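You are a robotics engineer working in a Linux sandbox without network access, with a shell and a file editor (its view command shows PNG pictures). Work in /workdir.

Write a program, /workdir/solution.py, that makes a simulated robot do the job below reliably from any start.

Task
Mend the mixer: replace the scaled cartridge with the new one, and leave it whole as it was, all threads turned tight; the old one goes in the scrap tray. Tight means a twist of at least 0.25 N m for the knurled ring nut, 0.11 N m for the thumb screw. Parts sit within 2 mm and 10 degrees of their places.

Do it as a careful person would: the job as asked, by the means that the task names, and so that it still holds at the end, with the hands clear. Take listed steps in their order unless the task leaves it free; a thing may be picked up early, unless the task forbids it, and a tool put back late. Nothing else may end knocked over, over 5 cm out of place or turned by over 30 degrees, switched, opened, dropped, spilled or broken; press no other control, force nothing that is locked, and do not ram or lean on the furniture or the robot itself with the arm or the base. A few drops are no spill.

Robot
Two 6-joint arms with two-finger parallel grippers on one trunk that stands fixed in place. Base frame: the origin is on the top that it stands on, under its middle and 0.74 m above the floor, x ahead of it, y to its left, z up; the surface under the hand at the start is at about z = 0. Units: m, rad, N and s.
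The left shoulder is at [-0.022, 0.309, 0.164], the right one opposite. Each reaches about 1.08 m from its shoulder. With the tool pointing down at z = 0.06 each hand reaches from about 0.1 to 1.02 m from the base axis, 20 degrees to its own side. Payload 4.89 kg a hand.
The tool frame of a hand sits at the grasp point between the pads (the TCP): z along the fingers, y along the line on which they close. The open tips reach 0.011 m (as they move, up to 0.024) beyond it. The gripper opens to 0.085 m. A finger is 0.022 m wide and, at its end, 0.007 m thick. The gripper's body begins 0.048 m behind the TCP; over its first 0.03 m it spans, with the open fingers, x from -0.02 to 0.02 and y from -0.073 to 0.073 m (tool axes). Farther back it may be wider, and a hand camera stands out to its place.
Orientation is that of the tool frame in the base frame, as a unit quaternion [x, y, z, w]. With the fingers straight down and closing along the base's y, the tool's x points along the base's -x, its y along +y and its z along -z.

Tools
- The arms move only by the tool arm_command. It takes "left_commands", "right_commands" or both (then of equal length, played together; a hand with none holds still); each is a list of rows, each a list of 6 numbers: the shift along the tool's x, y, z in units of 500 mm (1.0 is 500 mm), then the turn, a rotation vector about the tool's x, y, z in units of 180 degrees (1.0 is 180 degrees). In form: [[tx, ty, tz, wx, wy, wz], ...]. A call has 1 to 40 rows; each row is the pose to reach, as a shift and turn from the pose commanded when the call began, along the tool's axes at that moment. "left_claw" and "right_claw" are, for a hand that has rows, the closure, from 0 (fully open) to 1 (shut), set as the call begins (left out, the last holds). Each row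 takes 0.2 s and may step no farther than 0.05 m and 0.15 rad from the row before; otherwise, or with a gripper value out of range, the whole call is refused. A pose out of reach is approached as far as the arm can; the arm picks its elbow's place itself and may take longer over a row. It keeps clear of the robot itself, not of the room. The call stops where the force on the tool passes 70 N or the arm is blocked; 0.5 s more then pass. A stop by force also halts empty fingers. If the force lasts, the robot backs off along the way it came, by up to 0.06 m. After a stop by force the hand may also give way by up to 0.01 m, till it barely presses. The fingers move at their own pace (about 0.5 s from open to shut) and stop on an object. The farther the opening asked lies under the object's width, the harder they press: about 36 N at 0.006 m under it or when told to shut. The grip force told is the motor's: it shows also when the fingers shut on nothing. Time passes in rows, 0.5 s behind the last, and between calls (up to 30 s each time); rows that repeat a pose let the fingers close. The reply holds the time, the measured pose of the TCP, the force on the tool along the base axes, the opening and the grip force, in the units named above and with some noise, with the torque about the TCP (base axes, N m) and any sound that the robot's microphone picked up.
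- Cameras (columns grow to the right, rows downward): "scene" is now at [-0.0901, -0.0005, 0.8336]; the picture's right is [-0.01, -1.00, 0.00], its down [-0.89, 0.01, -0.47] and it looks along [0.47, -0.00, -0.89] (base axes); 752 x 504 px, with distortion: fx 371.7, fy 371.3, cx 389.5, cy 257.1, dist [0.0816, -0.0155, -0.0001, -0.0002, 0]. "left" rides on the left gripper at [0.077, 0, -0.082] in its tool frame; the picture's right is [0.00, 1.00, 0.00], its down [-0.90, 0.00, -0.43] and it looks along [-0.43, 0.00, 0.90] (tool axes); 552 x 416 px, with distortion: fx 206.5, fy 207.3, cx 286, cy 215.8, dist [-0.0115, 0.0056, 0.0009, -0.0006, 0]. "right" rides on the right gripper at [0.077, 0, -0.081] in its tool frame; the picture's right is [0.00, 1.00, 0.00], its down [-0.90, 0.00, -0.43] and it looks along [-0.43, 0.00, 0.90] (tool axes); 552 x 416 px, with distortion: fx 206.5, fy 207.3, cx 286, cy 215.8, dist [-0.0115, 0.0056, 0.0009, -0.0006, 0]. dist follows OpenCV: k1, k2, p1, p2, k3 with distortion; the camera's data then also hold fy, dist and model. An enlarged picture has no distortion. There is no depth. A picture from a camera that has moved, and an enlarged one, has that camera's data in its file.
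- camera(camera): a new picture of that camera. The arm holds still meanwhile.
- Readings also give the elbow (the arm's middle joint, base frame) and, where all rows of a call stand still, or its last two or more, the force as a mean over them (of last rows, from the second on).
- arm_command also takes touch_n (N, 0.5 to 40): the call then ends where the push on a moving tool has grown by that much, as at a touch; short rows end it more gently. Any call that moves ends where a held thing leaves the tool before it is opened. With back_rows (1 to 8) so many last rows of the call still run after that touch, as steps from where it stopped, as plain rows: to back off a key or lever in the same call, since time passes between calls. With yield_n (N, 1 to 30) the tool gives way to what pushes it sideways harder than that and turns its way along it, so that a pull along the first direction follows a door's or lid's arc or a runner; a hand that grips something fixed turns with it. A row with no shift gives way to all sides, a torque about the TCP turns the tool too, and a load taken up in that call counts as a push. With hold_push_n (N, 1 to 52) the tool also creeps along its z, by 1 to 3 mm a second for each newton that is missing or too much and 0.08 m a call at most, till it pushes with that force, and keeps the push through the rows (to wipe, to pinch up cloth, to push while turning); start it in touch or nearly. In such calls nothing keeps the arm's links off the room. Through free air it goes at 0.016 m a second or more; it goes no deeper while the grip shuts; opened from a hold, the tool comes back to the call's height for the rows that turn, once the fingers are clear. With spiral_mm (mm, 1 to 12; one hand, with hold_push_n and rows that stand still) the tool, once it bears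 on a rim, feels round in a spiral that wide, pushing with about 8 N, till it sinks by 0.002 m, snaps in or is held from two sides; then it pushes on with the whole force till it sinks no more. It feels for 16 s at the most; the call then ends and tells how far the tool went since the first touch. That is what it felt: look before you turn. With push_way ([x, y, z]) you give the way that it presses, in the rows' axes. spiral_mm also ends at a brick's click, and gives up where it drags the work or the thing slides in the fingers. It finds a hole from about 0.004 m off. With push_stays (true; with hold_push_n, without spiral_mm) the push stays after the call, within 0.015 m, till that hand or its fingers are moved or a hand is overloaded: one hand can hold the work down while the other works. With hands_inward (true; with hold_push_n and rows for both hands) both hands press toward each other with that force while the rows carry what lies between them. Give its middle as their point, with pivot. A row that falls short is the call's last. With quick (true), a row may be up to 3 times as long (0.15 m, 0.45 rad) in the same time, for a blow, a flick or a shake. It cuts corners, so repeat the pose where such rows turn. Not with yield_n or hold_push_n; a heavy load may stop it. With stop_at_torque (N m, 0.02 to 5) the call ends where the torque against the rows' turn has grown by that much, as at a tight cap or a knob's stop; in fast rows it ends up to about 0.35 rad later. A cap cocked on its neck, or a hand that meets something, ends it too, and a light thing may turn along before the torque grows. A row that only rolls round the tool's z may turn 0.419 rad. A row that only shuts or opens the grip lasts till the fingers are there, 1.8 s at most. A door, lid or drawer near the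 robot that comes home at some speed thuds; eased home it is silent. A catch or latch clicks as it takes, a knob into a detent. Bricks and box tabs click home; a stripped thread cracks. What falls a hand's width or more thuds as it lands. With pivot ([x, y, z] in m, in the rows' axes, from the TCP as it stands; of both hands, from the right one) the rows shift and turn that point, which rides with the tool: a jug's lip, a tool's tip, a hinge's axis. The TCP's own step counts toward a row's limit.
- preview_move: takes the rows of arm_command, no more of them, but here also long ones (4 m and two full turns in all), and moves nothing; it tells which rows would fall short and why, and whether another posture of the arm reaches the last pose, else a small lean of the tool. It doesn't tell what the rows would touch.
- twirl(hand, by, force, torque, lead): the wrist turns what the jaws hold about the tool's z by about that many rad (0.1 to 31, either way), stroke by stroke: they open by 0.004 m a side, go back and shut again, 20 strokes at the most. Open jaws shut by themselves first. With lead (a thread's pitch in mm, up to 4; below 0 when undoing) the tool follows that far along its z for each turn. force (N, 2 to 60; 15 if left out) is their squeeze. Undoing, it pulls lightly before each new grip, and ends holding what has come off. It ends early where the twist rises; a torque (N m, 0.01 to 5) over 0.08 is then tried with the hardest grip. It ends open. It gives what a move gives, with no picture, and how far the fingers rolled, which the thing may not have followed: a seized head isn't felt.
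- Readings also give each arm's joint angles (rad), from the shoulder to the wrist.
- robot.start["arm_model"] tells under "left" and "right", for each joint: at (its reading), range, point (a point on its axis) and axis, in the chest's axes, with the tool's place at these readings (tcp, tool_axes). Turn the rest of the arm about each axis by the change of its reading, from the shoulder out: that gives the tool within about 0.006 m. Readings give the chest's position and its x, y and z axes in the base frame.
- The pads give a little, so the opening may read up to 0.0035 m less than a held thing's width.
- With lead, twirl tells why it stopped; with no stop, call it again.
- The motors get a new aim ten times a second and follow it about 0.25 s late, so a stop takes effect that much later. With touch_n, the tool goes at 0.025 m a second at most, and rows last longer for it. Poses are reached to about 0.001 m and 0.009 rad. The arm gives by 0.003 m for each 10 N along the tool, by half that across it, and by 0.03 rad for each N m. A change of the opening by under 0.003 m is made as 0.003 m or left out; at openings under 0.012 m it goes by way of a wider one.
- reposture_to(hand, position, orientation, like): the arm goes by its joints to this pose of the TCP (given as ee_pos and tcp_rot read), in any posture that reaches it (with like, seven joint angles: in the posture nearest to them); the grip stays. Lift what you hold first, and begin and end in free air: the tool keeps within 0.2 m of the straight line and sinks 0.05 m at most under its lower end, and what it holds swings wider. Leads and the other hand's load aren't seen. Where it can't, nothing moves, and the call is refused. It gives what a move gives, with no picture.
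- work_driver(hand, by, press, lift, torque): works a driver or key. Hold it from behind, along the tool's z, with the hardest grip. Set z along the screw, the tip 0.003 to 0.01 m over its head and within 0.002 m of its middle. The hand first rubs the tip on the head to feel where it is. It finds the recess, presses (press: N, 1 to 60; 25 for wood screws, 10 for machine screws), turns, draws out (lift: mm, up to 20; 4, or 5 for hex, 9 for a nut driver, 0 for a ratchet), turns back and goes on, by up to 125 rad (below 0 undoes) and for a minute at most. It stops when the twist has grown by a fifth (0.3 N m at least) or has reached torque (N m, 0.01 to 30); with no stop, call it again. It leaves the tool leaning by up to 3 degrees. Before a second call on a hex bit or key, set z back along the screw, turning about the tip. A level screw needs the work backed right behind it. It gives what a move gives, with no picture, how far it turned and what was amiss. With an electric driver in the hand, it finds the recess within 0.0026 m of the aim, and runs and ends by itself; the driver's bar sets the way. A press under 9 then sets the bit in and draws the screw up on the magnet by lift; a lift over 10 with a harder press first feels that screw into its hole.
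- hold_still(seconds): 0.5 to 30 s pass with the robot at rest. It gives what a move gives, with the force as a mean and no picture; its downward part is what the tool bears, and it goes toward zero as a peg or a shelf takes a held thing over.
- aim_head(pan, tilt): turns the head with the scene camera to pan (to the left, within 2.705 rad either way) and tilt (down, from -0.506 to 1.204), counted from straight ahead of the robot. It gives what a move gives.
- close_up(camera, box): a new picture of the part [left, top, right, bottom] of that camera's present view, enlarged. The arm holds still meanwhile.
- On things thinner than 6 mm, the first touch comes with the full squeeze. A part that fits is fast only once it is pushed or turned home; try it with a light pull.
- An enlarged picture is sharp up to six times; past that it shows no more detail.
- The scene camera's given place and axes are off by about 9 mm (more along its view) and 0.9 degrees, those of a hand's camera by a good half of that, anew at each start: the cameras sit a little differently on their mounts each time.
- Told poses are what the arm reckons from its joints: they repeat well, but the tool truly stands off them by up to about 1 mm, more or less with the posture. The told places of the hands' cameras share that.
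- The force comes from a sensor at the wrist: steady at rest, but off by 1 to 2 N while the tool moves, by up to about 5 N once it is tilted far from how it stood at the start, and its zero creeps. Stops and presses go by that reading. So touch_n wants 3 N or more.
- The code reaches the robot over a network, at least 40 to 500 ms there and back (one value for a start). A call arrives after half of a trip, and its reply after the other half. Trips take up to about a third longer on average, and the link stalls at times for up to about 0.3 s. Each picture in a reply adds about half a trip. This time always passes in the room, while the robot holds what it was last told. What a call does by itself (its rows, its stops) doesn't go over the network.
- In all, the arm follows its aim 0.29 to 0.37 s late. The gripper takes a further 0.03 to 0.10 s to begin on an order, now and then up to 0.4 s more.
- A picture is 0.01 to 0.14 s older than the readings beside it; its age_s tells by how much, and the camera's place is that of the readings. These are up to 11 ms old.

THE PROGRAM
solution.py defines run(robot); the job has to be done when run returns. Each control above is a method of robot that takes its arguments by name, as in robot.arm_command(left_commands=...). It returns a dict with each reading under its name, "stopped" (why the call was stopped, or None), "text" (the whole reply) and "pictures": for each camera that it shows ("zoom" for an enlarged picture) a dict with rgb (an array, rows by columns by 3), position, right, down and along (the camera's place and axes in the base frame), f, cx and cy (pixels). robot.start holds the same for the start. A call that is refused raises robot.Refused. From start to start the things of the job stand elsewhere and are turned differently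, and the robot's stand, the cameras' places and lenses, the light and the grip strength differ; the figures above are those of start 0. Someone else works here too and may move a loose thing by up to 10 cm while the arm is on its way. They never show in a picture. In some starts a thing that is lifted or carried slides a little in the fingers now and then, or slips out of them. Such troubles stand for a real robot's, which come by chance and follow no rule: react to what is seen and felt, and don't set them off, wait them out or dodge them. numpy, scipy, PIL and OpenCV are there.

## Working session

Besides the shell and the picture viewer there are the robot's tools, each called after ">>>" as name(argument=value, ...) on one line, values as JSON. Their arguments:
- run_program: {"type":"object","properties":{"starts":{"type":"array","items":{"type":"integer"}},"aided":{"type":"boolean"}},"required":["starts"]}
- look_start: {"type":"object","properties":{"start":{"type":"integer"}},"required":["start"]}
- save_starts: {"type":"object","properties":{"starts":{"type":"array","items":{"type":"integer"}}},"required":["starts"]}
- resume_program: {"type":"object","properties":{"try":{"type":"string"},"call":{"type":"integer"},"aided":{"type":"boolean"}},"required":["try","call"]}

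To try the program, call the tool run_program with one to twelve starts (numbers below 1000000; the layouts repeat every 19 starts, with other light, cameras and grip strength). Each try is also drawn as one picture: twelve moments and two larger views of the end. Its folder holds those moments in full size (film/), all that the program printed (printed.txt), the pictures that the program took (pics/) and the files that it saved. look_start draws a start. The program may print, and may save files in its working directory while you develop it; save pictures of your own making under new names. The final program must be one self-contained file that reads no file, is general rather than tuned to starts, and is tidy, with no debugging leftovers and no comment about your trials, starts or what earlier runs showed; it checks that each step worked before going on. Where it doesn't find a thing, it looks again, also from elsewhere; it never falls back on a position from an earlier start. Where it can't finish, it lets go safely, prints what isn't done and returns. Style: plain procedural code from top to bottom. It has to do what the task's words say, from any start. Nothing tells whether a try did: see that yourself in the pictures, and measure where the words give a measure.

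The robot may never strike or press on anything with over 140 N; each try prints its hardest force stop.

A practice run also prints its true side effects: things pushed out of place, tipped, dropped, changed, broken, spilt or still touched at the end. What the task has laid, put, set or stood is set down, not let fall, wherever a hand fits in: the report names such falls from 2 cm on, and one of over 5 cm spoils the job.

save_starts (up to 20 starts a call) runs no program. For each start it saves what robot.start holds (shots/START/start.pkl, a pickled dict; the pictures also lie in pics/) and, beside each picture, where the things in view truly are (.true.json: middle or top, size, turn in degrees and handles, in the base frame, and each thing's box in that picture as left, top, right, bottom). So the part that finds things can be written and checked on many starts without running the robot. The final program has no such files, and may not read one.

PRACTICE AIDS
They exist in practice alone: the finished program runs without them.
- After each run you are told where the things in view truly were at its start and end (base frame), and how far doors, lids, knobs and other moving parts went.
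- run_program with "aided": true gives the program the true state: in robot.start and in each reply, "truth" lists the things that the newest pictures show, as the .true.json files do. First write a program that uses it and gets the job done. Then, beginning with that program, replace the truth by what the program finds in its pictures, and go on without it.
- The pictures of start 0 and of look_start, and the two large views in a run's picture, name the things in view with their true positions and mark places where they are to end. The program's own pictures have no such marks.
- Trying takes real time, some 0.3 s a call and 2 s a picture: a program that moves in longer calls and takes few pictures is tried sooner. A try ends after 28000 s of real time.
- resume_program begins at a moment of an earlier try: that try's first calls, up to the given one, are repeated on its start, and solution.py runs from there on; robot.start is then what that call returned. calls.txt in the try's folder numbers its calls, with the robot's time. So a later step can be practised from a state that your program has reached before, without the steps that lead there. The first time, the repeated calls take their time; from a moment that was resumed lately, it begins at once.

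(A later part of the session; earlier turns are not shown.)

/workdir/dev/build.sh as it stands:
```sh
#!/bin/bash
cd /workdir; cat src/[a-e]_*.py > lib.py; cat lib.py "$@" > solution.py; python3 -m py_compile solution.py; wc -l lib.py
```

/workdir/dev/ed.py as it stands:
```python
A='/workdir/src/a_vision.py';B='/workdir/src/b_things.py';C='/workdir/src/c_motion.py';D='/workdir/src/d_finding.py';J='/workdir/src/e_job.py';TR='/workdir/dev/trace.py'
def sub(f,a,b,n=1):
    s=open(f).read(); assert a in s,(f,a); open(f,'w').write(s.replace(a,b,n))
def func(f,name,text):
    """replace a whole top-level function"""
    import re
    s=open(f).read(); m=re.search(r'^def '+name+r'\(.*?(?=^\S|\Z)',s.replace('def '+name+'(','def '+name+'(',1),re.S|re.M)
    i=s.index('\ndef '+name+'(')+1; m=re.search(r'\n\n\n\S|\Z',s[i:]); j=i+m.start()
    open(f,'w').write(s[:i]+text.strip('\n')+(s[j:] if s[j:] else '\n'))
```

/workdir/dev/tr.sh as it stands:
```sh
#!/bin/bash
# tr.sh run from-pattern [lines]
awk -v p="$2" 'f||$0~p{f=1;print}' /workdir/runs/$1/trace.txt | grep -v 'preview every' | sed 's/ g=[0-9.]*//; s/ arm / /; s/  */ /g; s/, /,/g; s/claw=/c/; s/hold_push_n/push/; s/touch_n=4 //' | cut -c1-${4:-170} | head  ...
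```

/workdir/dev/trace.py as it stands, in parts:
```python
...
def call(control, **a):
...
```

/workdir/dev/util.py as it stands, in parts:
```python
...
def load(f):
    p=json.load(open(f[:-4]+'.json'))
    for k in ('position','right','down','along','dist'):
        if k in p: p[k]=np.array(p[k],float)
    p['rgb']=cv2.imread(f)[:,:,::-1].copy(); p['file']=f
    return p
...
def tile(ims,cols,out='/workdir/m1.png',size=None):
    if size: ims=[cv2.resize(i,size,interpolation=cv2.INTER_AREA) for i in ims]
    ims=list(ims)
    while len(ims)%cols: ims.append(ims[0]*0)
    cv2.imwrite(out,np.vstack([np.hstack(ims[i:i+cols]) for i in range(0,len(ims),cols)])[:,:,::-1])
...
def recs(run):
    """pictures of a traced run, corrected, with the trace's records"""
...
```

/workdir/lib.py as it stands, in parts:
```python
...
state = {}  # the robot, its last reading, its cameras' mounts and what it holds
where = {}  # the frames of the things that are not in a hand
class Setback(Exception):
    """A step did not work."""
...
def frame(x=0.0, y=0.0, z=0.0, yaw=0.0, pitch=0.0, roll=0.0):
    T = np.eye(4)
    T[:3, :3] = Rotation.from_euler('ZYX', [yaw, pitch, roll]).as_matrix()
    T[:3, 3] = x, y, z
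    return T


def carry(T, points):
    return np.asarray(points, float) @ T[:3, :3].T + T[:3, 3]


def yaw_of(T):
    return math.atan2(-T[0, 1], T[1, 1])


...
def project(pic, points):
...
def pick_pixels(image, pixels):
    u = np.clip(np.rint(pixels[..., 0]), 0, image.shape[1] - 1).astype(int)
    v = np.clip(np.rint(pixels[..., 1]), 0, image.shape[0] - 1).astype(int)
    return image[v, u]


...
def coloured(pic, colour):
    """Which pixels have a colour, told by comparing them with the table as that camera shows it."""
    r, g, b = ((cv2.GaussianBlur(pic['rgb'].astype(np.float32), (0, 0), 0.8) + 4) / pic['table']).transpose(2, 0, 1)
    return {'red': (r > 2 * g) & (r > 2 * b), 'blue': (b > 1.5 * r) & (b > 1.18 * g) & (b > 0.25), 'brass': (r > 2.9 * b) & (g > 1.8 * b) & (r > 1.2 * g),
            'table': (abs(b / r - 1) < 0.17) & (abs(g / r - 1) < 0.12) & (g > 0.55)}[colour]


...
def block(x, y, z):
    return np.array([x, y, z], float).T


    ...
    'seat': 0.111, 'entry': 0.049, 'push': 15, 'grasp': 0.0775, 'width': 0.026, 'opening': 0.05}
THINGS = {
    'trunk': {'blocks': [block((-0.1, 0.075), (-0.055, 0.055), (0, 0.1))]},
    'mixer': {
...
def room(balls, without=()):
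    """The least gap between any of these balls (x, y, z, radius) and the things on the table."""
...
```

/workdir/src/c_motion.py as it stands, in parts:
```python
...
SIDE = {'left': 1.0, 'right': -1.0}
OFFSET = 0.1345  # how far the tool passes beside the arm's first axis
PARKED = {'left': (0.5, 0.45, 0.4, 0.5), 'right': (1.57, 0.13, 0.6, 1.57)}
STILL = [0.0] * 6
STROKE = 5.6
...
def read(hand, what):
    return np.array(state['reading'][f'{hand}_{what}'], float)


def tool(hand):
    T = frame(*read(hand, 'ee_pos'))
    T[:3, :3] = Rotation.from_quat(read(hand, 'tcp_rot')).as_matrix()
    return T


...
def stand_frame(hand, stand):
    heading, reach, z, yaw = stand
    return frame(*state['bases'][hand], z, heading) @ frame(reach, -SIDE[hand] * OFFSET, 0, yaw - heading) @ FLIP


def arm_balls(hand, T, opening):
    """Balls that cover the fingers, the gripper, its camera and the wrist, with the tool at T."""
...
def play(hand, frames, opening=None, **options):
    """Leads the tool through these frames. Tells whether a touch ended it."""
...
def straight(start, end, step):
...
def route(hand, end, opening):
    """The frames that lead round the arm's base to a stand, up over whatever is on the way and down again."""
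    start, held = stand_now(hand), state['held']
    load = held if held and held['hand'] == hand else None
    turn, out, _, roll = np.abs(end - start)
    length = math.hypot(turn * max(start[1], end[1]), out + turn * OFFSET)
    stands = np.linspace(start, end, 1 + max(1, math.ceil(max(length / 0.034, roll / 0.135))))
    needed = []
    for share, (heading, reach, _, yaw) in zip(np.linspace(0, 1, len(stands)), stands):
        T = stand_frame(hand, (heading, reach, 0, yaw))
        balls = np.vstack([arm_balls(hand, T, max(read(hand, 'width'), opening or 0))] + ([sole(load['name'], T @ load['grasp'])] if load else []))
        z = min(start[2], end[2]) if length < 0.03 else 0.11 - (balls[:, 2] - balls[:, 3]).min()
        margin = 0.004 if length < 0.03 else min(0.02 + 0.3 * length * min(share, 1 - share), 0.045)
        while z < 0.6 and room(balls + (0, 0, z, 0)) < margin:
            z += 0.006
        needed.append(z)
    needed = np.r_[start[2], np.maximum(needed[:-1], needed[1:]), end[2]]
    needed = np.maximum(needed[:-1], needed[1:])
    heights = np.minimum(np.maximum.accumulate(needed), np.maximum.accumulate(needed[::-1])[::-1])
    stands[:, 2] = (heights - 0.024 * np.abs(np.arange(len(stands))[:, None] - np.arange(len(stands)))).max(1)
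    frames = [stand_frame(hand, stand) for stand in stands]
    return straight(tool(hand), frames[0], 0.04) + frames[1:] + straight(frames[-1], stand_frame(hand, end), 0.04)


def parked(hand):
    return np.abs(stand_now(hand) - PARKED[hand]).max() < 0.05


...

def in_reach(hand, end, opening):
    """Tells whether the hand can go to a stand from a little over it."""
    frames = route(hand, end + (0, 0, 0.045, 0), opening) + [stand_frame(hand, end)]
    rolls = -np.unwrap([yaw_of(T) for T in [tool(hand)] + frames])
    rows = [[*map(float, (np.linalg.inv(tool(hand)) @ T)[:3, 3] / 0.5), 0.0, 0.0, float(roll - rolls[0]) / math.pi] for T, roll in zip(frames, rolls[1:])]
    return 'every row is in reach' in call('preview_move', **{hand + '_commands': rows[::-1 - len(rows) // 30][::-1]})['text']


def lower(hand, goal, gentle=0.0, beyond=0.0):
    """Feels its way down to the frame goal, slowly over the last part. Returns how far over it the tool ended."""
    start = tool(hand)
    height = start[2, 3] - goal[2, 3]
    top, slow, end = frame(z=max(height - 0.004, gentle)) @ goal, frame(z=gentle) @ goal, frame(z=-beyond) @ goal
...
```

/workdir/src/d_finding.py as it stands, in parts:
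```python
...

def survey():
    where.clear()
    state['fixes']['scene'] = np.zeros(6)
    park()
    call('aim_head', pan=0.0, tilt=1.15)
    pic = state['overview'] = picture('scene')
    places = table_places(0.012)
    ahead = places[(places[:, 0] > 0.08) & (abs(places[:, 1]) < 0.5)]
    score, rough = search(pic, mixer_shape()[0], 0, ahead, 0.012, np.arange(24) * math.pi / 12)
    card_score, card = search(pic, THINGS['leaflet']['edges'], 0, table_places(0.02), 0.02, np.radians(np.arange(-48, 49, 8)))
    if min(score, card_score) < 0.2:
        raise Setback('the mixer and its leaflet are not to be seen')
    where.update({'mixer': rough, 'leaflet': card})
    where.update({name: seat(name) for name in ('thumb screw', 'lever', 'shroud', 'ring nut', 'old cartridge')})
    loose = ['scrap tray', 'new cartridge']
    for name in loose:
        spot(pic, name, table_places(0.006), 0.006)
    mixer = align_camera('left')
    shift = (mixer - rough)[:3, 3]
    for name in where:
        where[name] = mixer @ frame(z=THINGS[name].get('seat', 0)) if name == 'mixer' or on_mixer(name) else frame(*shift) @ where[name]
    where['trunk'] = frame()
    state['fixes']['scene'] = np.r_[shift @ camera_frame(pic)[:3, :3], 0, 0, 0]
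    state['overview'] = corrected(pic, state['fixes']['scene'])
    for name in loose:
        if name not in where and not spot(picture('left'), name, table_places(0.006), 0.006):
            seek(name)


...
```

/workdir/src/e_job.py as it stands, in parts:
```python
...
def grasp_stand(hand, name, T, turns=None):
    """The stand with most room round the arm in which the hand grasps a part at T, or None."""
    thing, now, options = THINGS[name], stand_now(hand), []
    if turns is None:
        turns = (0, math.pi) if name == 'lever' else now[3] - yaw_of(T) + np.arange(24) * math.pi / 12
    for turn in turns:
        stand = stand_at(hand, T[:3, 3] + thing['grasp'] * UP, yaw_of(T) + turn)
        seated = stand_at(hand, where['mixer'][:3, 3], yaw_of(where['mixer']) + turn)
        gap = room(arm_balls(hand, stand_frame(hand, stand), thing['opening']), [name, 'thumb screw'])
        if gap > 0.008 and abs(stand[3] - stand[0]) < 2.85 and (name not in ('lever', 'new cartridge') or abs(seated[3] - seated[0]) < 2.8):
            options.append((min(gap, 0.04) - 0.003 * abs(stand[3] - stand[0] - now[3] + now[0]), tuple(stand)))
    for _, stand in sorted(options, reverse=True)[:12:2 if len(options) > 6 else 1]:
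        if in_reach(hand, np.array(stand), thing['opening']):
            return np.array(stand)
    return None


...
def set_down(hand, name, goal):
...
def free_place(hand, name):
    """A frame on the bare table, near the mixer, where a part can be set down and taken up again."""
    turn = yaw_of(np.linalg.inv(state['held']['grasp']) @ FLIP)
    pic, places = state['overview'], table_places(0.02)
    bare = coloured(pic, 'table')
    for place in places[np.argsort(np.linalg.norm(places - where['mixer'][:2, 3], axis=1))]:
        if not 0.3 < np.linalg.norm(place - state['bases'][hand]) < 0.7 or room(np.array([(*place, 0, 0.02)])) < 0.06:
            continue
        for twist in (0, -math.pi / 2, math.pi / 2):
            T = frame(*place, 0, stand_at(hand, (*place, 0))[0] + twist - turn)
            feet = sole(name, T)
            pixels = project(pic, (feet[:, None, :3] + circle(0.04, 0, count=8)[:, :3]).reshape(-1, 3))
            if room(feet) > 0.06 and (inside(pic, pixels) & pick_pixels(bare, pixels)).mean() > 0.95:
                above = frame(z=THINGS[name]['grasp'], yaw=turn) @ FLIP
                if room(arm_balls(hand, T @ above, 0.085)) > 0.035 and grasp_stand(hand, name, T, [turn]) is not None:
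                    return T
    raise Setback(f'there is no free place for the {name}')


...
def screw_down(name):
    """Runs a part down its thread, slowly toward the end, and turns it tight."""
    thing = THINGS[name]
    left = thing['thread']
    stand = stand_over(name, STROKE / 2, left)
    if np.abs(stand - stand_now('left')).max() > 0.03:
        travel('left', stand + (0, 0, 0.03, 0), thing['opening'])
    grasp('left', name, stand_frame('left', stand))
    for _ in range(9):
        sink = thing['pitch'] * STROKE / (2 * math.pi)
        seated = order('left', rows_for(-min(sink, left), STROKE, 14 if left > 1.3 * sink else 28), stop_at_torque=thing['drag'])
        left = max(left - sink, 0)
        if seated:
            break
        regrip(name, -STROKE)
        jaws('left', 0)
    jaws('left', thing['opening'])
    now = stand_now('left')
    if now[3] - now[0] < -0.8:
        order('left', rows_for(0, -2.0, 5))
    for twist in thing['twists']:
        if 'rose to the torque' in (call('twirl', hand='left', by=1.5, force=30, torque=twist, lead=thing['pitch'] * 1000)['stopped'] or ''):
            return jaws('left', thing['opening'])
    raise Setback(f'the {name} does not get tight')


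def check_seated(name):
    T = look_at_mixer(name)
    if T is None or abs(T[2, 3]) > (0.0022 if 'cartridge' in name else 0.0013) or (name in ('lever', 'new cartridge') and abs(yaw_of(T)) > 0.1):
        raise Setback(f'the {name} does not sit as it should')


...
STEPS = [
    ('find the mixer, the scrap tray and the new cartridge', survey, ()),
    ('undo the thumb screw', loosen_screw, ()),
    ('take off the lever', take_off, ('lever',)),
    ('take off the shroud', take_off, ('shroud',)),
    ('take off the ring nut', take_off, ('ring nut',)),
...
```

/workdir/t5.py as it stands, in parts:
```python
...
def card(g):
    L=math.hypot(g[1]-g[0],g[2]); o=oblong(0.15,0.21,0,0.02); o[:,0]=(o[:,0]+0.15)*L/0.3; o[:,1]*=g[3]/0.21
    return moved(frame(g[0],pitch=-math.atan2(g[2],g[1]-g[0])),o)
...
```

View /workdir/m1.png

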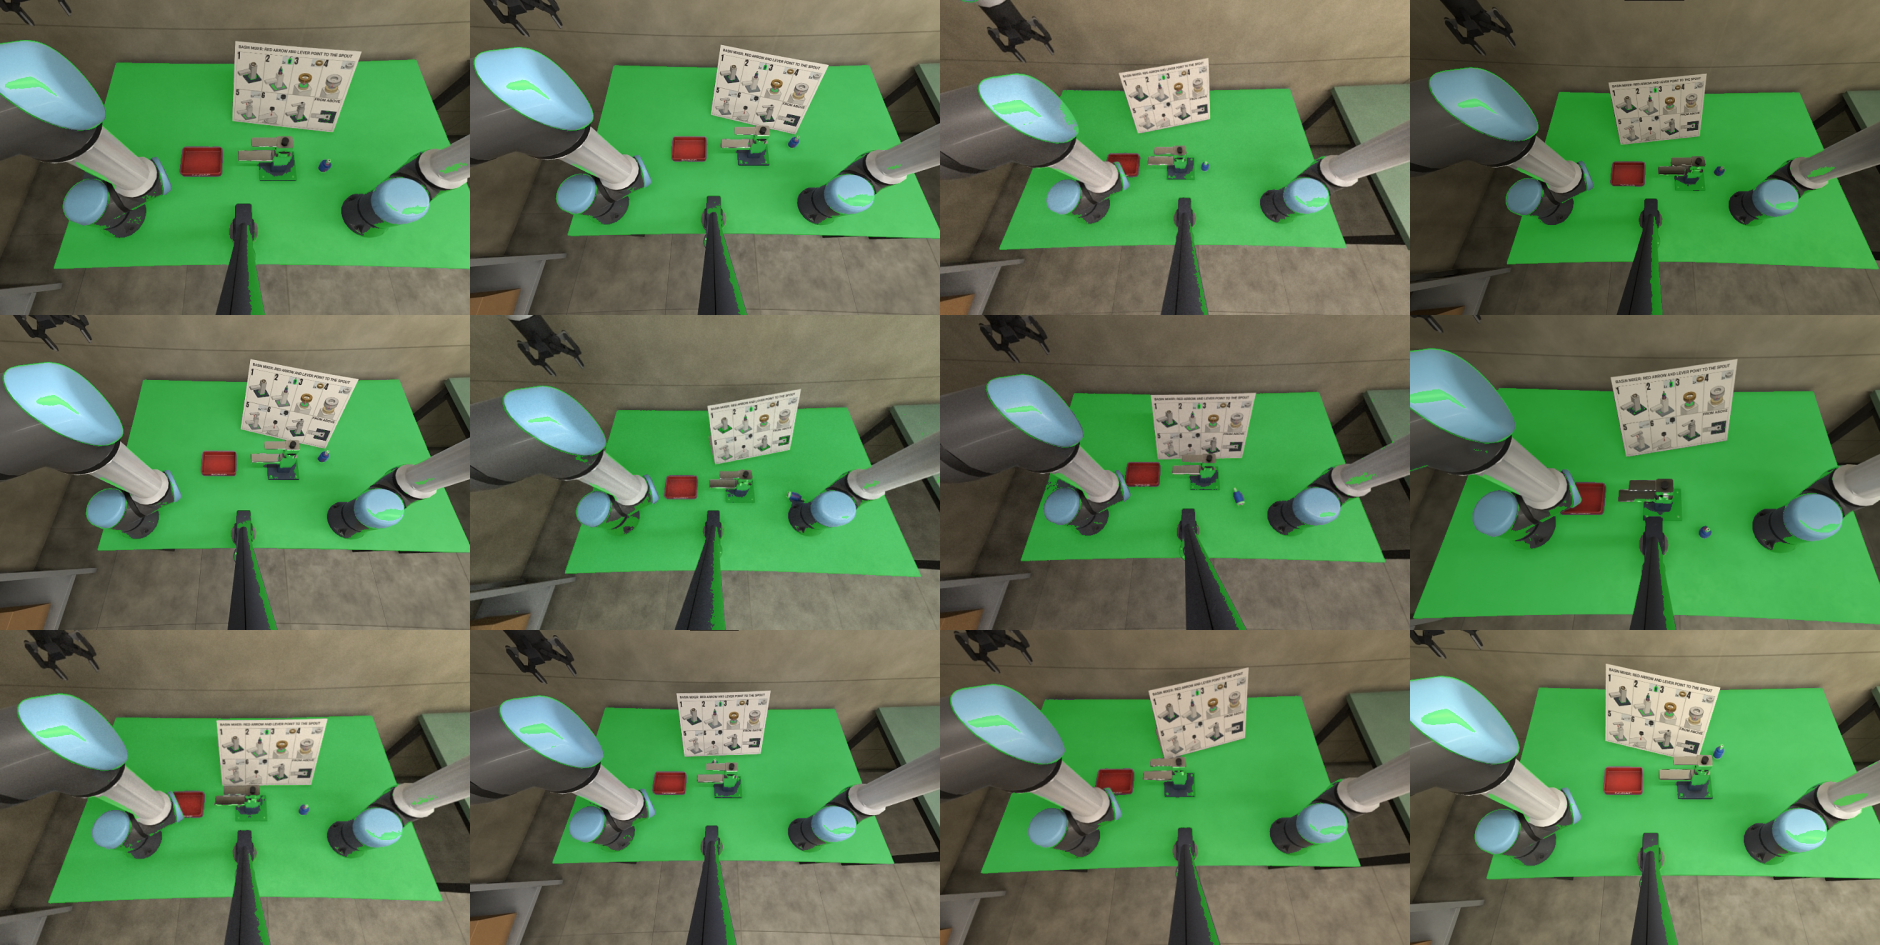

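```bash
cd /workdir && cat > /tmp/p.py <<'E'
import sys; sys.path.insert(0,'/workdir/dev')
from ed import *
sub(C,"PARKED = {'left': (0.5, 0.45, 0.4, 0.5), 'right': (1.57, 0.13, 0.6, 1.57)}","PARKED = {'left': (-1.57, 0.15, 0.6, -1.57), 'right': (1.57, 0.15, 0.6, 1.57)}")
sub(B,"""THINGS = {
""","""BASE = {'blocks': [block((-x, x), (-y, y), (0, 0.25)) for x, y in ((0.078, 0.045), (0.064, 0.064), (0.045, 0.078))]}
THINGS = {
    'left base': BASE,
    'right base': BASE,
    'wall': {'blocks': [block((0, 0.5), (-2, 2), (0, 2))]},
""")
sub(C,"""        while z < 0.6 and room(balls + (0, 0, z, 0)) < margin:
            z += 0.006
        needed.append(z)
""","""        while z < 0.6 and room(balls + (0, 0, z, 0), [hand + ' base']) < margin:
            z += 0.006
        shoulder = carry(frame(*state['bases'][hand], 0, heading), [(0, -SIDE[hand] * OFFSET, 0.164)])
        if z > 0.6 or room(np.c_[shoulder, [0.085]], [hand + ' base']) < 0:
            raise Setback(f'something stands in the way of the {hand} arm')
        needed.append(z)
""")
func(C,'in_reach','''
def in_reach(hand, end, opening):
    """Tells whether the hand can go to a stand from a little over it."""
    make_way(hand)
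    try:
        frames = route(hand, end + (0, 0, 0.045, 0), opening) + [stand_frame(hand, end)]
    except Setback:
        return False
    rolls = -np.unwrap([yaw_of(T) for T in [tool(hand)] + frames])
    rows = [[*map(float, (np.linalg.inv(tool(hand)) @ T)[:3, 3] / 0.5), 0.0, 0.0, float(roll - rolls[0]) / math.pi] for T, roll in zip(frames, rolls[1:])]
    return 'every row is in reach' in call('preview_move', **{hand + '_commands': rows[::-1 - len(rows) // 30][::-1]})['text']
''')
func(C,'travel','''
def make_way(hand):
    other = 'left' if hand == 'right' else 'right'
    if not parked(other):
        travel(other, PARKED[other])


def travel(hand, end, opening=None):
    """Goes to a stand, once the other arm is out of the way."""
    if end is not PARKED[hand]:
        make_way(hand)
    frames = route(hand, np.array(end, float), opening)
    goal = frames[-1]
    play(hand, frames + [goal] * 2, opening)
    if np.linalg.norm(read(hand, 'ee_pos') - goal[:3, 3]) > 0.003:
        play(hand, straight(tool(hand), goal, 0.02) + [goal] * 2)
    if np.linalg.norm(read(hand, 'ee_pos') - goal[:3, 3]) > 0.005:
        raise Setback(f'the {hand} hand cannot reach where it should go')
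''')
sub(J,"[name, 'thumb screw'])","[name, 'thumb screw', hand + ' base'])")
sub(J,"for _, stand in sorted(options, reverse=True)[:12:2 if len(options) > 6 else 1]:","for _, stand in sorted(options, reverse=True):")
sub(J,"room(arm_balls(hand, T @ above, 0.085)) > 0.035","room(arm_balls(hand, T @ above, 0.085), [hand + ' base']) > 0.035")
sub(D,"""    where.update({'mixer': rough, 'leaflet': card})
""","""    where.update({'mixer': rough, 'leaflet': card, 'wall': frame(max(far_edge(pic) - 0.01, card[0, 3] + 0.1))})
""")
sub(D,"""    where['trunk'] = frame()
""","""    where.update({'trunk': frame(), **{hand + ' base': frame(*state['bases'][hand]) for hand in SIDE}})
""")
sub(D,"""def survey():""",'''def far_edge(pic):
    """How far ahead the table ends."""
    ahead = np.arange(0.3, 1.2, 0.01)
    points = np.stack(np.meshgrid(ahead, np.arange(-0.6, 0.6, 0.02), 0, indexing='ij'), -1)
    return ahead[pick_pixels(coloured(pic, 'table'), project(pic, points)).mean((1, 2)) > 0.2].max(initial=0)


def survey():''')
# turn count and limits
sub(J,"""    for _ in range(9):
        sink = thing['pitch'] * STROKE / (2 * math.pi)
        seated""","""    for _ in range(9):
        sink = thing['pitch'] * STROKE / (2 * math.pi)
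        seated""")
sub(J,"(0.0022 if 'cartridge' in name else 0.0013)","(0.0012 if name == 'shroud' else 0.002)")
E
python3 /tmp/p.py; cat > dev/x2.py <<'E'
STEPS[:] = STEPS[:1] + [('pick', pick_up, ('new cartridge',)), ('put', lambda: set_down(state['held']['hand'], 'new cartridge', free_place(state['held']['hand'], 'new cartridge')), ())]
E
dev/build.sh dev/trace.py dev/x2.py
```

```text
1115 lib.py
```

>>> run_program(starts=[10,13,18,5,16,2], aided=true)

```text
start 10: the program crashed; ended at 81 s after 30 calls; force stops 0; side effects: none; picture: runs/028_start10/film.png
truly, at the start (base frame, m): new cartridge middle [0.213, -0.364, 0.042], turned 124.0 degrees; mixer lever middle [0.195, -0.09, 0.188], turned -90.0 degrees; chrome shroud middle [0.195, -0.13, 0.161], turned -90.0 degrees; thumb screw middle [0.195, -0.13, 0.199], turned -90.0 degrees; scrap top [0.21, 0.16, 0.004], turned -90.0 degrees; leaflet middle [0.483, -0.192, 0.133], turned -78.0 degrees
truly, at the end (base frame, m): new cartridge middle [0.04, -0.161, 0.042], turned -115.0 degrees; mixer lever middle [0.195, -0.09, 0.188], turned -90.0 degrees; chrome shroud middle [0.195, -0.13, 0.161], turned -90.0 degrees; thumb screw middle [0.195, -0.13, 0.199], turned -90.0 degrees; scrap top [0.21, 0.16, 0.004], turned -90.0 degrees
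calls 30 time 81.2
Traceback (most recent call last):
  File "solution.py", line 1181, in run
    _run(robot)
    ~~~~^^^^^^^
  File "solution.py", line 1114, in run
    park()
    ~~~~^^
  File "solution.py", line 489, in park
    travel(hand, PARKED[hand])
    ~~~~~~^^^^^^^^^^^^^^^^^^^^
  File "solution.py", line 483, in travel
    raise Setback(f'the {hand} hand cannot reach where it should go')
<run_path>.Setback: the left hand cannot reach where it should go

start 13: the program ran to its end; ended at 80 s after 33 calls; force stops 0; side effects: none; picture: runs/028_start13/film.png
truly, at the start (base frame, m): new cartridge middle [0.117, -0.271, 0.042], turned 18.0 degrees; mixer lever middle [0.245, -0.041, 0.188], turned -90.0 degrees; chrome shroud middle [0.245, -0.08, 0.161], turned -90.0 degrees; thumb screw middle [0.245, -0.08, 0.199], turned -90.0 degrees; scrap top [0.26, 0.21, 0.004], turned -90.0 degrees; leaflet middle [0.447, -0.061, 0.133], turned -89.0 degrees
truly, at the end (base frame, m): new cartridge middle [0.24, -0.24, 0.042], turned -33.0 degrees; mixer lever middle [0.245, -0.041, 0.188], turned -90.0 degrees; chrome shroud middle [0.245, -0.08, 0.161], turned -90.0 degrees; thumb screw middle [0.245, -0.08, 0.199], turned -90.0 degrees; scrap top [0.26, 0.21, 0.004], turned -90.0 degrees
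The mixer is mended.
calls 33 time 80.0

start 18: the program ran to its end; ended at 92 s after 34 calls; force stops 0; side effects: none; picture: runs/028_start18/film.png
truly, at the start (base frame, m): new cartridge middle [0.258, -0.094, 0.042], turned 93.0 degrees; mixer lever middle [0.245, 0.059, 0.188], turned -90.0 degrees; chrome shroud middle [0.245, 0.02, 0.161], turned -90.0 degrees; thumb screw middle [0.245, 0.02, 0.199], turned -90.0 degrees; scrap top [0.26, 0.31, 0.004], turned -90.0 degrees; leaflet middle [0.584, 0.166, 0.133], turned -80.0 degrees
truly, at the end (base frame, m): new cartridge middle [0.406, -0.034, 0.042], turned -124.0 degrees; mixer lever middle [0.245, 0.059, 0.188], turned -90.0 degrees; chrome shroud middle [0.245, 0.02, 0.161], turned -90.0 degrees; thumb screw middle [0.245, 0.02, 0.199], turned -90.0 degrees; scrap top [0.26, 0.31, 0.004], turned -90.0 degrees
The mixer is mended.
calls 34 time 91.8

start 5: the program ran to its end; ended at 82 s after 21 calls; force stops 0; side effects: none; picture: runs/028_start5/film.png
truly, at the start (base frame, m): new cartridge middle [0.221, -0.317, 0.042], turned -36.0 degrees; mixer lever middle [0.195, -0.14, 0.188], turned -90.0 degrees; chrome shroud middle [0.195, -0.18, 0.161], turned -90.0 degrees; thumb screw middle [0.195, -0.18, 0.199], turned -90.0 degrees; scrap top [0.21, 0.11, 0.004], turned -90.0 degrees; leaflet middle [0.498, -0.033, 0.133], turned -83.0 degrees
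truly, at the end (base frame, m): new cartridge middle [0.221, -0.317, 0.042], turned -36.0 degrees; mixer lever middle [0.195, -0.14, 0.188], turned -90.0 degrees; chrome shroud middle [0.195, -0.18, 0.161], turned -90.0 degrees; thumb screw middle [0.195, -0.18, 0.199], turned -90.0 degrees; scrap top [0.21, 0.11, 0.004], turned -90.0 degrees; scrap tray middle [0.21, 0.11, 0.016], turned -90.0 degrees
While trying to find the mixer, the scrap tray and the new cartridge: the left hand cannot reach where it should go.
While trying to find the mixer, the scrap tray and the new cartridge: the left hand cannot reach where it should go.
While trying to find the mixer, the scrap tray and the new cartridge: the left hand cannot reach where it should go.
While trying to find the mixer, the scrap tray and the new cartridge: the left hand cannot reach where it should go.
Not done: find the mixer, the scrap tray and the new cartridge; pick; put.
calls 21 time 81.4

start 16: the program ran to its end; ended at 93 s after 38 calls; force stops 0; side effects: none; picture: runs/028_start16/film.png
truly, at the start (base frame, m): new cartridge middle [0.285, -0.379, 0.042], turned 178.0 degrees; mixer lever middle [0.245, -0.09, 0.188], turned -90.0 degrees; chrome shroud middle [0.245, -0.13, 0.161], turned -90.0 degrees; thumb screw middle [0.245, -0.13, 0.199], turned -90.0 degrees; scrap top [0.26, 0.16, 0.004], turned -90.0 degrees; leaflet middle [0.444, -0.179, 0.133], turned -87.0 degrees
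truly, at the end (base frame, m): new cartridge middle [0.226, -0.412, 0.018], turned 99.0 degrees; mixer lever middle [0.245, -0.09, 0.188], turned -90.0 degrees; chrome shroud middle [0.245, -0.13, 0.161], turned -90.0 degrees; thumb screw middle [0.245, -0.13, 0.199], turned -90.0 degrees; scrap top [0.26, 0.16, 0.004], turned -90.0 degrees
While trying to pick: the new cartridge slipped out of the fingers.
While trying to pick: the left hand cannot reach where it should go.
While trying to pick: the left hand cannot reach where it should go.
While trying to pick: the left hand cannot reach where it should go.
Not done: pick; put.
calls 38 time 92.9

start 2: the program ran to its end; ended at 70 s after 28 calls; force stops 0; side effects: none; picture: runs/028_start2/film.png
truly, at the start (base frame, m): new cartridge middle [0.042, -0.172, 0.042], turned -144.0 degrees; mixer lever middle [0.145, 0.009, 0.188], turned -90.0 degrees; chrome shroud middle [0.145, -0.03, 0.161], turned -90.0 degrees; thumb screw middle [0.145, -0.03, 0.199], turned -90.0 degrees; scrap top [0.16, 0.26, 0.004], turned -90.0 degrees; leaflet middle [0.476, -0.072, 0.133], turned -79.0 degrees
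truly, at the end (base frame, m): new cartridge middle [0.139, -0.18, 0.042], turned -89.0 degrees; mixer lever middle [0.145, 0.009, 0.188], turned -90.0 degrees; chrome shroud middle [0.145, -0.03, 0.161], turned -90.0 degrees; thumb screw middle [0.145, -0.03, 0.199], turned -90.0 degrees; scrap top [0.16, 0.26, 0.004], turned -90.0 degrees
The mixer is mended.
calls 28 time 70.2
```

```bash
cd /workdir && dev/tr.sh 028_start5 '#1 ' 14 260; echo; dev/tr.sh 028_start16 '^take_from_table' 40 260; echo; tail -4 runs/028_start10/trace.txt | cut -c1-400
```

```text
 #1 t=6.5 n=28 p=[-74.1 270.4 599.7] y=-90.0 F=[-0.4,0.0,-0.4] Tz=0.0 w=0.0851 
 #2 t=13.6 Rn=31 p=[ -74. -269.8 600.2] y=89.6 F=[0.1,0.1,0.1] Tz=-0.02 w=0.0851 
 #3 t=14.9 aim pan=0.0 tilt=1.15 p=[-74.1 270.3 599.7] y=-89.9 F=[-0.5,0.2,-0.2] Tz=0.0 w=0.0851 
 #4 camera scene 
 -> search (0.4632,<[ 184. -168. 0.] yaw 90.0 tilt 0.0>) 
 -> search (0.7668,<[486.7 -26.7 0. ] yaw 8.0 tilt 0.0>) 
spot scrap tray
 -> search (0.9122,<[196. 120. 0.] yaw -90.0 tilt 0.0>) 
 -> spot True <[196. 120. 0.] yaw -90.0 tilt 0.0>
spot new cartridge
 -> search (0.4365,<[ 210. -302. 0.] yaw -0.0 tilt 0.0>) 
 -> spot True <[ 210. -302. 0.] yaw -0.0 tilt 0.0>
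align_camera left
 #5 t=27.4 n=25 c0.0 p=[ 13.1 23.8 341.1] y=-5.8 F=[-0.3,-0.1,0.2] Tz=-0.02 w=0.0851 left hand out of reach,approached as far as the arm can: row 13 (row 13: the arm would meet the robot's body; short by 0.027 m and 0.14 rad)

take_from_table left new cartridge
 #16 t=52.9 n=13 c0.412 p=[ 286.4 -380.5 124. ] y=149.4 F=[-0.3,-0.1,-0.1] Tz=0.02 w=0.0504 
measure left new cartridge
 #17 close_up left new cartridge:[ 285 -379 42]y178t0
 -> search (0.4749,<[ 284.8 -379.8 0. ] yaw 81.6 tilt 0.0>) 
 -> fit ([-0.0004 -0.0004 0.0001 0.1017],0.7816) 
 -> measure True <[ 285.1 -380.2 0.1] yaw -2.6 tilt 0.0>
 #19 t=57.7 n=12 p=[ 285.2 -379.6 77.7] y=149.4 F=[-0.2,0.1,-0.1] Tz=0.01 w=0.0504 
 #20 t=59.5 n=2 c1.0 p=[ 285.1 -379.7 78.1] y=149.4 F=[-0.1,0.4,1.5] Tz=0.01 w=0.0256 
 #21 t=61.1 n=3 p=[ 285. -380. 102.9] y=149.4 F=[0.0,0.2,-0.2] Tz=-0.01 w=0.0 row 3: the held thing left the tool 
 SETBACK in take_from_table the new cartridge slipped out of the fingers
 #22 t=62.8 n=3 c0.224 p=[ 284.7 -380. 132.9] y=149.4 F=[-0.1,0.0,-0.3] Tz=-0.01 w=0.066 
take_from_table left new cartridge
 #24 t=65.3 n=5 c0.412 p=[ 285.6 -379.8 146.9] y=149.4 F=[-0.2,0.1,-0.3] Tz=-0.01 w=0.05 
measure left new cartridge
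 #25 close_up left new cartridge:[ 226 -412 18]y99t90
 -> search (0.1871,<[ 257.3 -409. 0. ] yaw 85.8 tilt 0.0>) 
 -> fit ([ 0. 0.0004 -0. 0.0239],0.3246) 
 -> measure False <[ 285.3 -380. 24.9] yaw -2.6 tilt 0.0>
seek new cartridge
 #26 t=71.9 n=23 p=[ 234.5 -271.5 300.3] y=-64.8 F=[0.0,0.0,-0.3] Tz=0.0 w=0.05 
 #27 camera left new cartridge:[ 226 -412 18]y99t90
spot new cartridge
 -> search (0.2685,<[ 238.6 -393.3 0. ] yaw -0.0 tilt 0.0>) 
 -> spot True <[ 238.6 -393.3 0. ] yaw -0.0 tilt 0.0>
 #29 t=76.9 n=14 c0.412 p=[ 238.7 -392.3 122.5] y=-139.9 F=[-0.1,0.2,0.2] Tz=0.01 w=0.05 
measure left new cartridge
 #30 close_up left new cartridge:[ 226 -412 18]y99t90
 -> search (0.1231,<[ 258.6 -393.3 0. ] yaw 78.0 tilt 0.0>) 
 -> fit ([-0.0002 -0. 0. -0.1271],0.2933) 
 -> measure False <[ 238.6 -393.3 0. ] yaw -0.0 tilt 0.0>
seek new cartridge
 #31 t=81.8 n=14 p=[ 194.2 -280.5 300.5] y=-68.3 F=[-0.1,0.4,-0.6] Tz=0.0 w=0.05 
 #32 camera left new cartridge:[ 226 -412 18]y99t90
spot new cartridge
 -> search (0.2022,<[ 233.6 -373.3 0. ] yaw -0.0 tilt 0.0>) 
 -> spot False 
 #33 t=86.3 n=24 p=[ 3.1 -12. 368.4] y=-79.6 F=[0.2,0.0,-0.4] Tz=-0.01 w=0.05 left hand out of reach,approached as far as the arm can: row 12 (row 12: the arm would meet the robot's body; short by 0.024 m and 0.017 rad)
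 #34 t=87.5 n=21 p=[ 3.3 -12.3 368.3] y=-79.6 F=[0.2,-0.1,-0.2] Tz=0.0 w=0.05 left hand out of reach,approached as far as the arm can: row 1 (row 1: the arm would meet the robot's body; short by 0.02 m and 0.017 rad)
 SETBACK in seek the left hand cannot reach where it should go

  #27 t=75.4 arm n=2 claw=0.412 p=[  39.4 -160.2   77.9] y=-79.0 F=[0.0, 0.7, -0.2] Tz=0.02 w=0.0508 g=0.0  
  #28 t=77.2 arm n=4 p=[  39.3 -160.5  123. ] y=-79.0 F=[0.5, 1.1, -0.2] Tz=-0.01 w=0.0508 g=0.1  
  #29 t=80.0 arm n=21 p=[-15.1 -26.9 370.3] y=-82.1 F=[-0.3, -0.2, 0.0] Tz=-0.02 w=0.0508 g=0.0  left hand out of reach, approached as far as the arm can: row 9 (row 9: the arm would meet the robot's body; short by 0.023 m and 0.0 rad)
  #30 t=81.2 arm n=21 p=[-15.  -27.1 369.9] y=-82.1 F=[-0.3, 0.1, -0.6] Tz=-0.02 w=0.0508 g=0.0  left hand out of reach, approached as far as the arm can: row 1 (row 1: the arm would meet the robot's body; short by 0.02 m and 0.0 rad)
```

View /workdir/runs/028_start16/film.png

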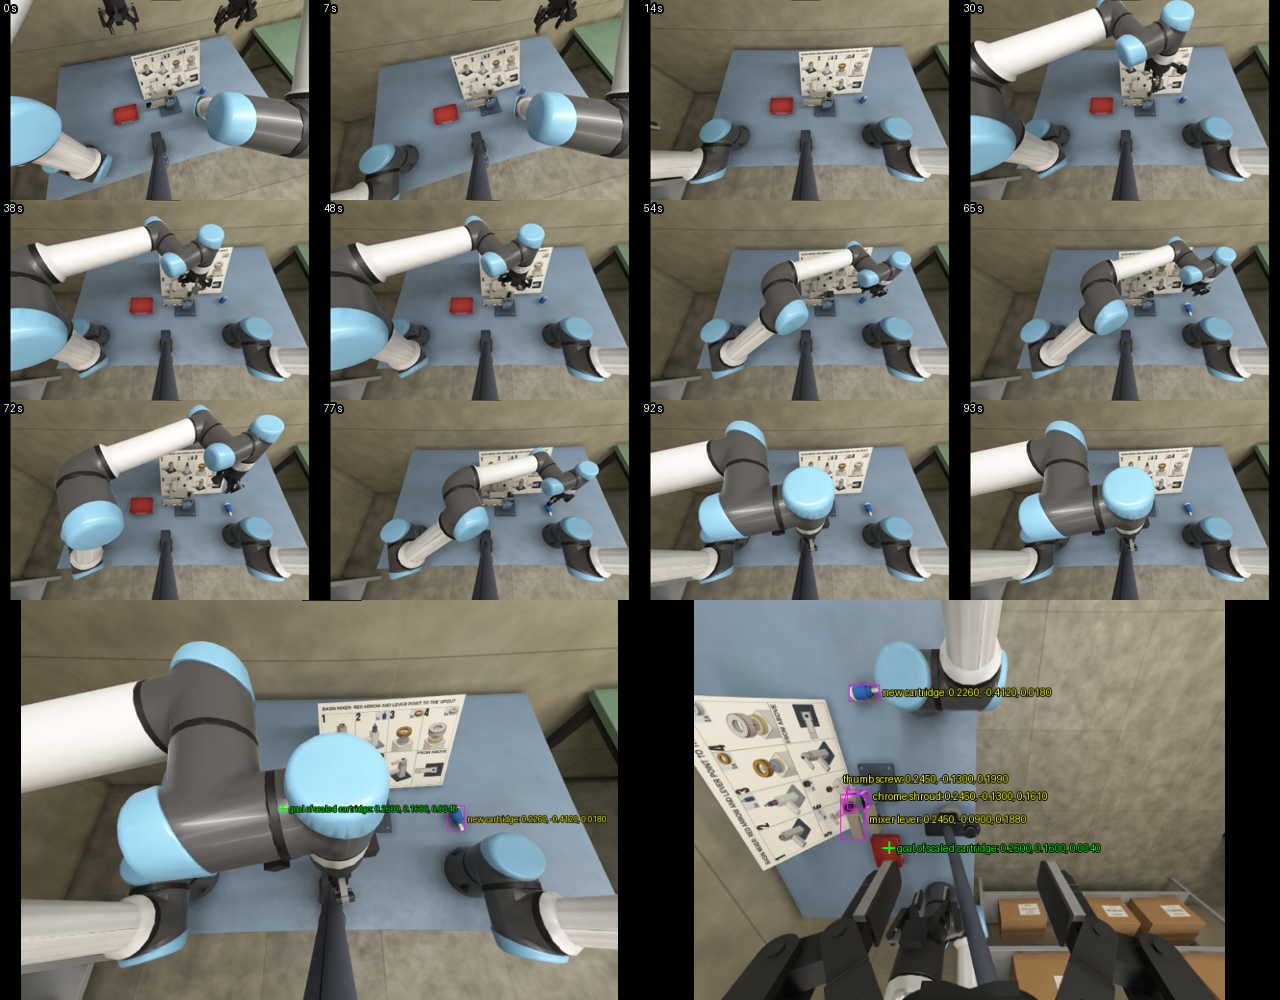

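```bash
cd /workdir && cat > dev/slides.py <<'E'
import sys,glob,pickle,numpy as np
np.set_printoptions(precision=1,suppress=True,linewidth=200)
N={'lever':'mixer lever','shroud':'chrome shroud','ring nut':'ring nut','old cartridge':'scaled cartridge','new cartridge':'new cartridge','thumb screw':'thumb screw'}
MID={'lever':(0.04,0,0.0125),'shroud':(0,0,0.011),'ring nut':(0,0,0.0065),'old cartridge':(0,0,0.042),'new cartridge':(0,0,0.042),'thumb screw':(0,0,.012)}
for d in sorted(sum([glob.glob(f'/workdir/runs/{a}*') for a in sys.argv[1:]],[])):
    D=pickle.load(open(d+'/data.pkl','rb')); out=[]
    for r in D:
        if r['caller'] and r['caller'][0]=='measure_in_hand' and r['held']:
            h=r['held']; t=[t for t in r['truth'] if N[h['name']] in t['name']]
            if t:
                T=r['tools'][h['hand']]; c=np.array(t[0]['centre']); e=(T@h['grasp']@np.r_[MID[h['name']],1])[:3]
                dd=(c-e)@T[:3,:3]*1000
                out.append(f"#{r['n']} {h['name'][:5]} {dd[0]:.0f},{dd[1]:.0f},{dd[2]:.0f} t{t[0].get('tilt') or 0:.0f}")
    print(d[14:],' | '.join(out))
E
python3 dev/slides.py 025 026 028; dev/tr.sh 026_start13 '^take_from_mixer lever' 14 220;  dev/tr.sh 026_start7 '^take_from_table left new' 22 220
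```

```text
025_start0 #57 lever -1,0,2 t3 | #69 shrou -1,0,1 t0 | #99 ring  0,0,0 t0 | #111 old c -0,1,-1 t0 | #123 new c -1,0,-0 t0 | #142 ring  -1,-1,-0 t1 | #174 shrou -1,-0,0 t0 | #192 lever 1,-1,-1 t1
025_start1 #58 lever -1,0,1 t2 | #71 shrou 1,0,1 t0 | #101 ring  0,-0,1 t0 | #113 old c 0,-1,-1 t1 | #148 new c 0,-0,-0 t0
025_start3 #58 lever -1,-1,1 t3 | #70 shrou -1,-0,1 t1 | #100 ring  0,-0,1 t0 | #112 old c -0,0,-0 t1 | #128 new c 0,-0,-0 t1 | #145 ring  1,0,-0 t0 | #178 shrou 1,0,0 t0 | #193 lever 1,-0,0 t0
025_start5 #58 lever 0,-0,1 t1 | #70 shrou -0,-1,0 t0 | #106 ring  -1,-0,1 t0 | #118 old c 0,-0,0 t0 | #130 new c -1,1,-0 t1 | #148 ring  0,1,-1 t0 | #180 shrou -1,-1,0 t0 | #195 shrou -1,-0,-1 t0 | #210 shrou -0,-0,-1 t0 | #226 lever -1,-0,0 t1
026_start1 #59 lever -1,-0,2 t3 | #72 shrou 1,-0,1 t0 | #101 ring  0,-0,0 t0 | #113 old c 0,0,0 t0 | #125 new c 1,-1,0 t1 | #142 ring  0,-0,0 t0 | #193 ring  -1,0,1 t0 | #250 ring  -0,-1,-0 t0 | #301 ring  0,-0,1 t0
026_start10 #58 lever -0,0,2 t2 | #70 shrou -1,-0,0 t0 | #101 ring  -0,-0,3 t0 | #113 old c 0,-1,-0 t1
026_start13 
026_start2 #60 lever -1,-0,2 t3 | #73 shrou 0,-1,-0 t0 | #104 ring  -0,-0,1 t0 | #116 old c 0,1,0 t0 | #128 new c 1,1,-0 t1 | #143 ring  0,-0,-1 t0 | #192 ring  0,0,1 t0 | #242 ring  0,0,0 t0 | #298 ring  -1,0,1 t1 | #332 shrou 2,-0,-0 t1 | #348 shrou -0,-0,1 t0 | #364 shrou -0,0,0 t0 | #381 shrou -0,0,1 t1
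026_start4 #60 lever -1,0,1 t2 | #72 shrou -0,-0,0 t0 | #103 ring  1,-0,1 t0 | #115 old c -1,-1,-0 t0 | #127 new c -1,1,-1 t0 | #144 ring  -0,0,0 t0 | #178 shrou 1,-0,1 t1 | #194 shrou 0,0,0 t1 | #210 shrou -0,0,0 t0 | #226 shrou 0,0,-0 t0
026_start6 #62 lever -0,-0,1 t2 | #75 shrou -0,0,0 t1 | #104 ring  1,0,1 t0 | #116 old c 1,-1,1 t1 | #131 new c -1,0,0 t0 | #148 ring  -0,0,1 t0 | #182 shrou -0,0,1 t0 | #199 shrou -0,0,0 t0 | #216 shrou -1,-0,0 t0 | #232 shrou 1,-0,-0 t0
026_start7 #59 lever -1,0,4 t5 | #72 shrou -0,-0,-0 t0 | #102 ring  1,0,1 t0 | #114 old c 0,-0,0 t0 | #141 new c 1,1,-0 t1 | #157 ring  2,-0,-0 t0 | #213 ring  0,-1,0 t0 | #247 shrou 0,0,-0 t0 | #266 shrou -1,0,1 t0 | #286 shrou -1,0,0 t0 | #302 shrou -0,-0,-0 t0
026_start9 #59 lever -0,0,1 t2 | #72 shrou -0,0,1 t0 | #102 ring  0,0,1 t1 | #114 old c 1,0,0 t1 | #131 new c 1,-0,0 t1 | #163 ring  2,0,-0 t0 | #213 ring  0,-0,1 t0 | #263 ring  -0,0,0 t0
028_start10 #25 new c -1,0,0 t0
028_start13 #28 new c -1,0,-0 t1
028_start16 
028_start18 #30 new c 9,0,0 t0
028_start2 #24 new c -1,-0,-0 t0
028_start5 
take_from_mixer lever
 #51 t=134.2 n=24 c0.247 p=[244. -80.6 240.5] y=-67.7 F=[0.1,0.1,0.4] Tz=0.0 w=0.0643 
 #52 t=136.4 n=6 c0.247 p=[244.1 -79.7 241.7] y=-90.1 F=[0.4,-0.2,0.3] Tz=-0.01 w=0.0643 
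 #53 t=139.6 n=11 p=[244.3 -80.2 200.7] y=-90.1 F=[0.0,-0.1,0.6] Tz=0.02 w=0.0643 
 #54 t=141.7 n=2 c1.0 p=[244.4 -80.2 201. ] y=-90.1 F=[0.2,0.2,0.7] Tz=0.01 w=0.0439 
 #55 t=143.4 touch_n=40 n=4 p=[244.1 -79.9 212.8] y=-90.1 F=[0.1,-0.2,-1.7] Tz=-0.01 w=0.0439 
 #56 t=144.9 n=3 p=[244.2 -80.2 237.8] y=-90.1 F=[-0.2,-0.2,-1.4] Tz=-0.01 w=0.0439 
 #57 camera scene 
spot scrap tray
 -> search (0.8508,<[260.5 201.5 0. ] yaw -90.0 tilt 0.0>) 
 -> spot True <[260.5 201.5 0. ] yaw -90.0 tilt 0.0>
spot new cartridge
 -> search (0.3482,<[ 144.5 -214.5 0. ] yaw -0.0 tilt 0.0>) 
 -> spot True <[ 144.5 -214.5 0. ] yaw -0.0 tilt 0.0>
take_from_table left new cartridge
 #119 t=280.8 n=19 c0.412 p=[400.9 19.7 123.5] y=-132.5 F=[-0.1,0.4,1.0] Tz=0.02 w=0.0504 
measure left new cartridge
 #120 close_up left new cartridge:[400 42 42]y3t0
 -> search (0.5416,<[398. 41. 0.] yaw 2.4 tilt 0.0>) 
 -> fit ([-0. 0.0001 0. 0.0063],0.7419) 
 -> measure True <[398. 41.1 0. ] yaw -177.2 tilt 0.0>
 #122 t=284.8 n=12 c0.412 p=[398.4 42.7 122.2] y=167.4 F=[-0.2,0.8,0.8] Tz=0.01 w=0.0504 
measure left new cartridge
 #123 close_up left new cartridge:[400 42 42]y3t0
 -> search (0.5443,<[398. 42.1 0. ] yaw 3.6 tilt 0.0>) 
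 -> fit ([0.0005 0.0001 0. 0.0382],0.7519) 
 -> measure True <[398.5 42.2 0. ] yaw -174.2 tilt 0.0>
 #125 t=288.8 n=12 p=[399.1 43.4 77.2] y=167.4 F=[-0.4,0.4,0.8] Tz=0.01 w=0.0504 
 #126 t=290.2 n=2 c1.0 p=[399.1 43.4 77.6] y=167.4 F=[0.3,0.2,0.8] Tz=0.0 w=0.0256 
 #127 t=291.6 n=3 p=[399.3 43.3 102.1] y=167.4 F=[-0.1,0.8,0.5] Tz=0.0 w=0.01 row 3: the held thing left the tool 
 SETBACK in take_from_table the new cartridge slipped out of the fingers
 #128 t=293.0 n=3 c0.224 p=[399. 43.7 132.1] y=167.4 F=[0.0,0.5,0.1] Tz=-0.01 w=0.066 
take_from_table left new cartridge
 #130 t=295.1 n=5 c0.412 p=[399.2 43.4 147. ] y=167.4 F=[0.0,-0.1,0.4] Tz=0.0 w=0.0499 
measure left new cartridge
 #131 close_up left new cartridge:[397 48 42]y-13t0
```

```bash
cd /workdir && python3 - <<'E'
import sys; sys.path.insert(0,'dev')
from util import *
R=recs('028_start16')
ims=[r['raw']['rgb'] for r in R if r['n'] in (17,25,27,30)]
R=recs('026_start4')
ims+=[r['raw']['rgb'] for r in R if r['n'] in (60,72,103,115,137)]
tile(ims,3,size=(552,416))
E
```

```text
(no output)
```

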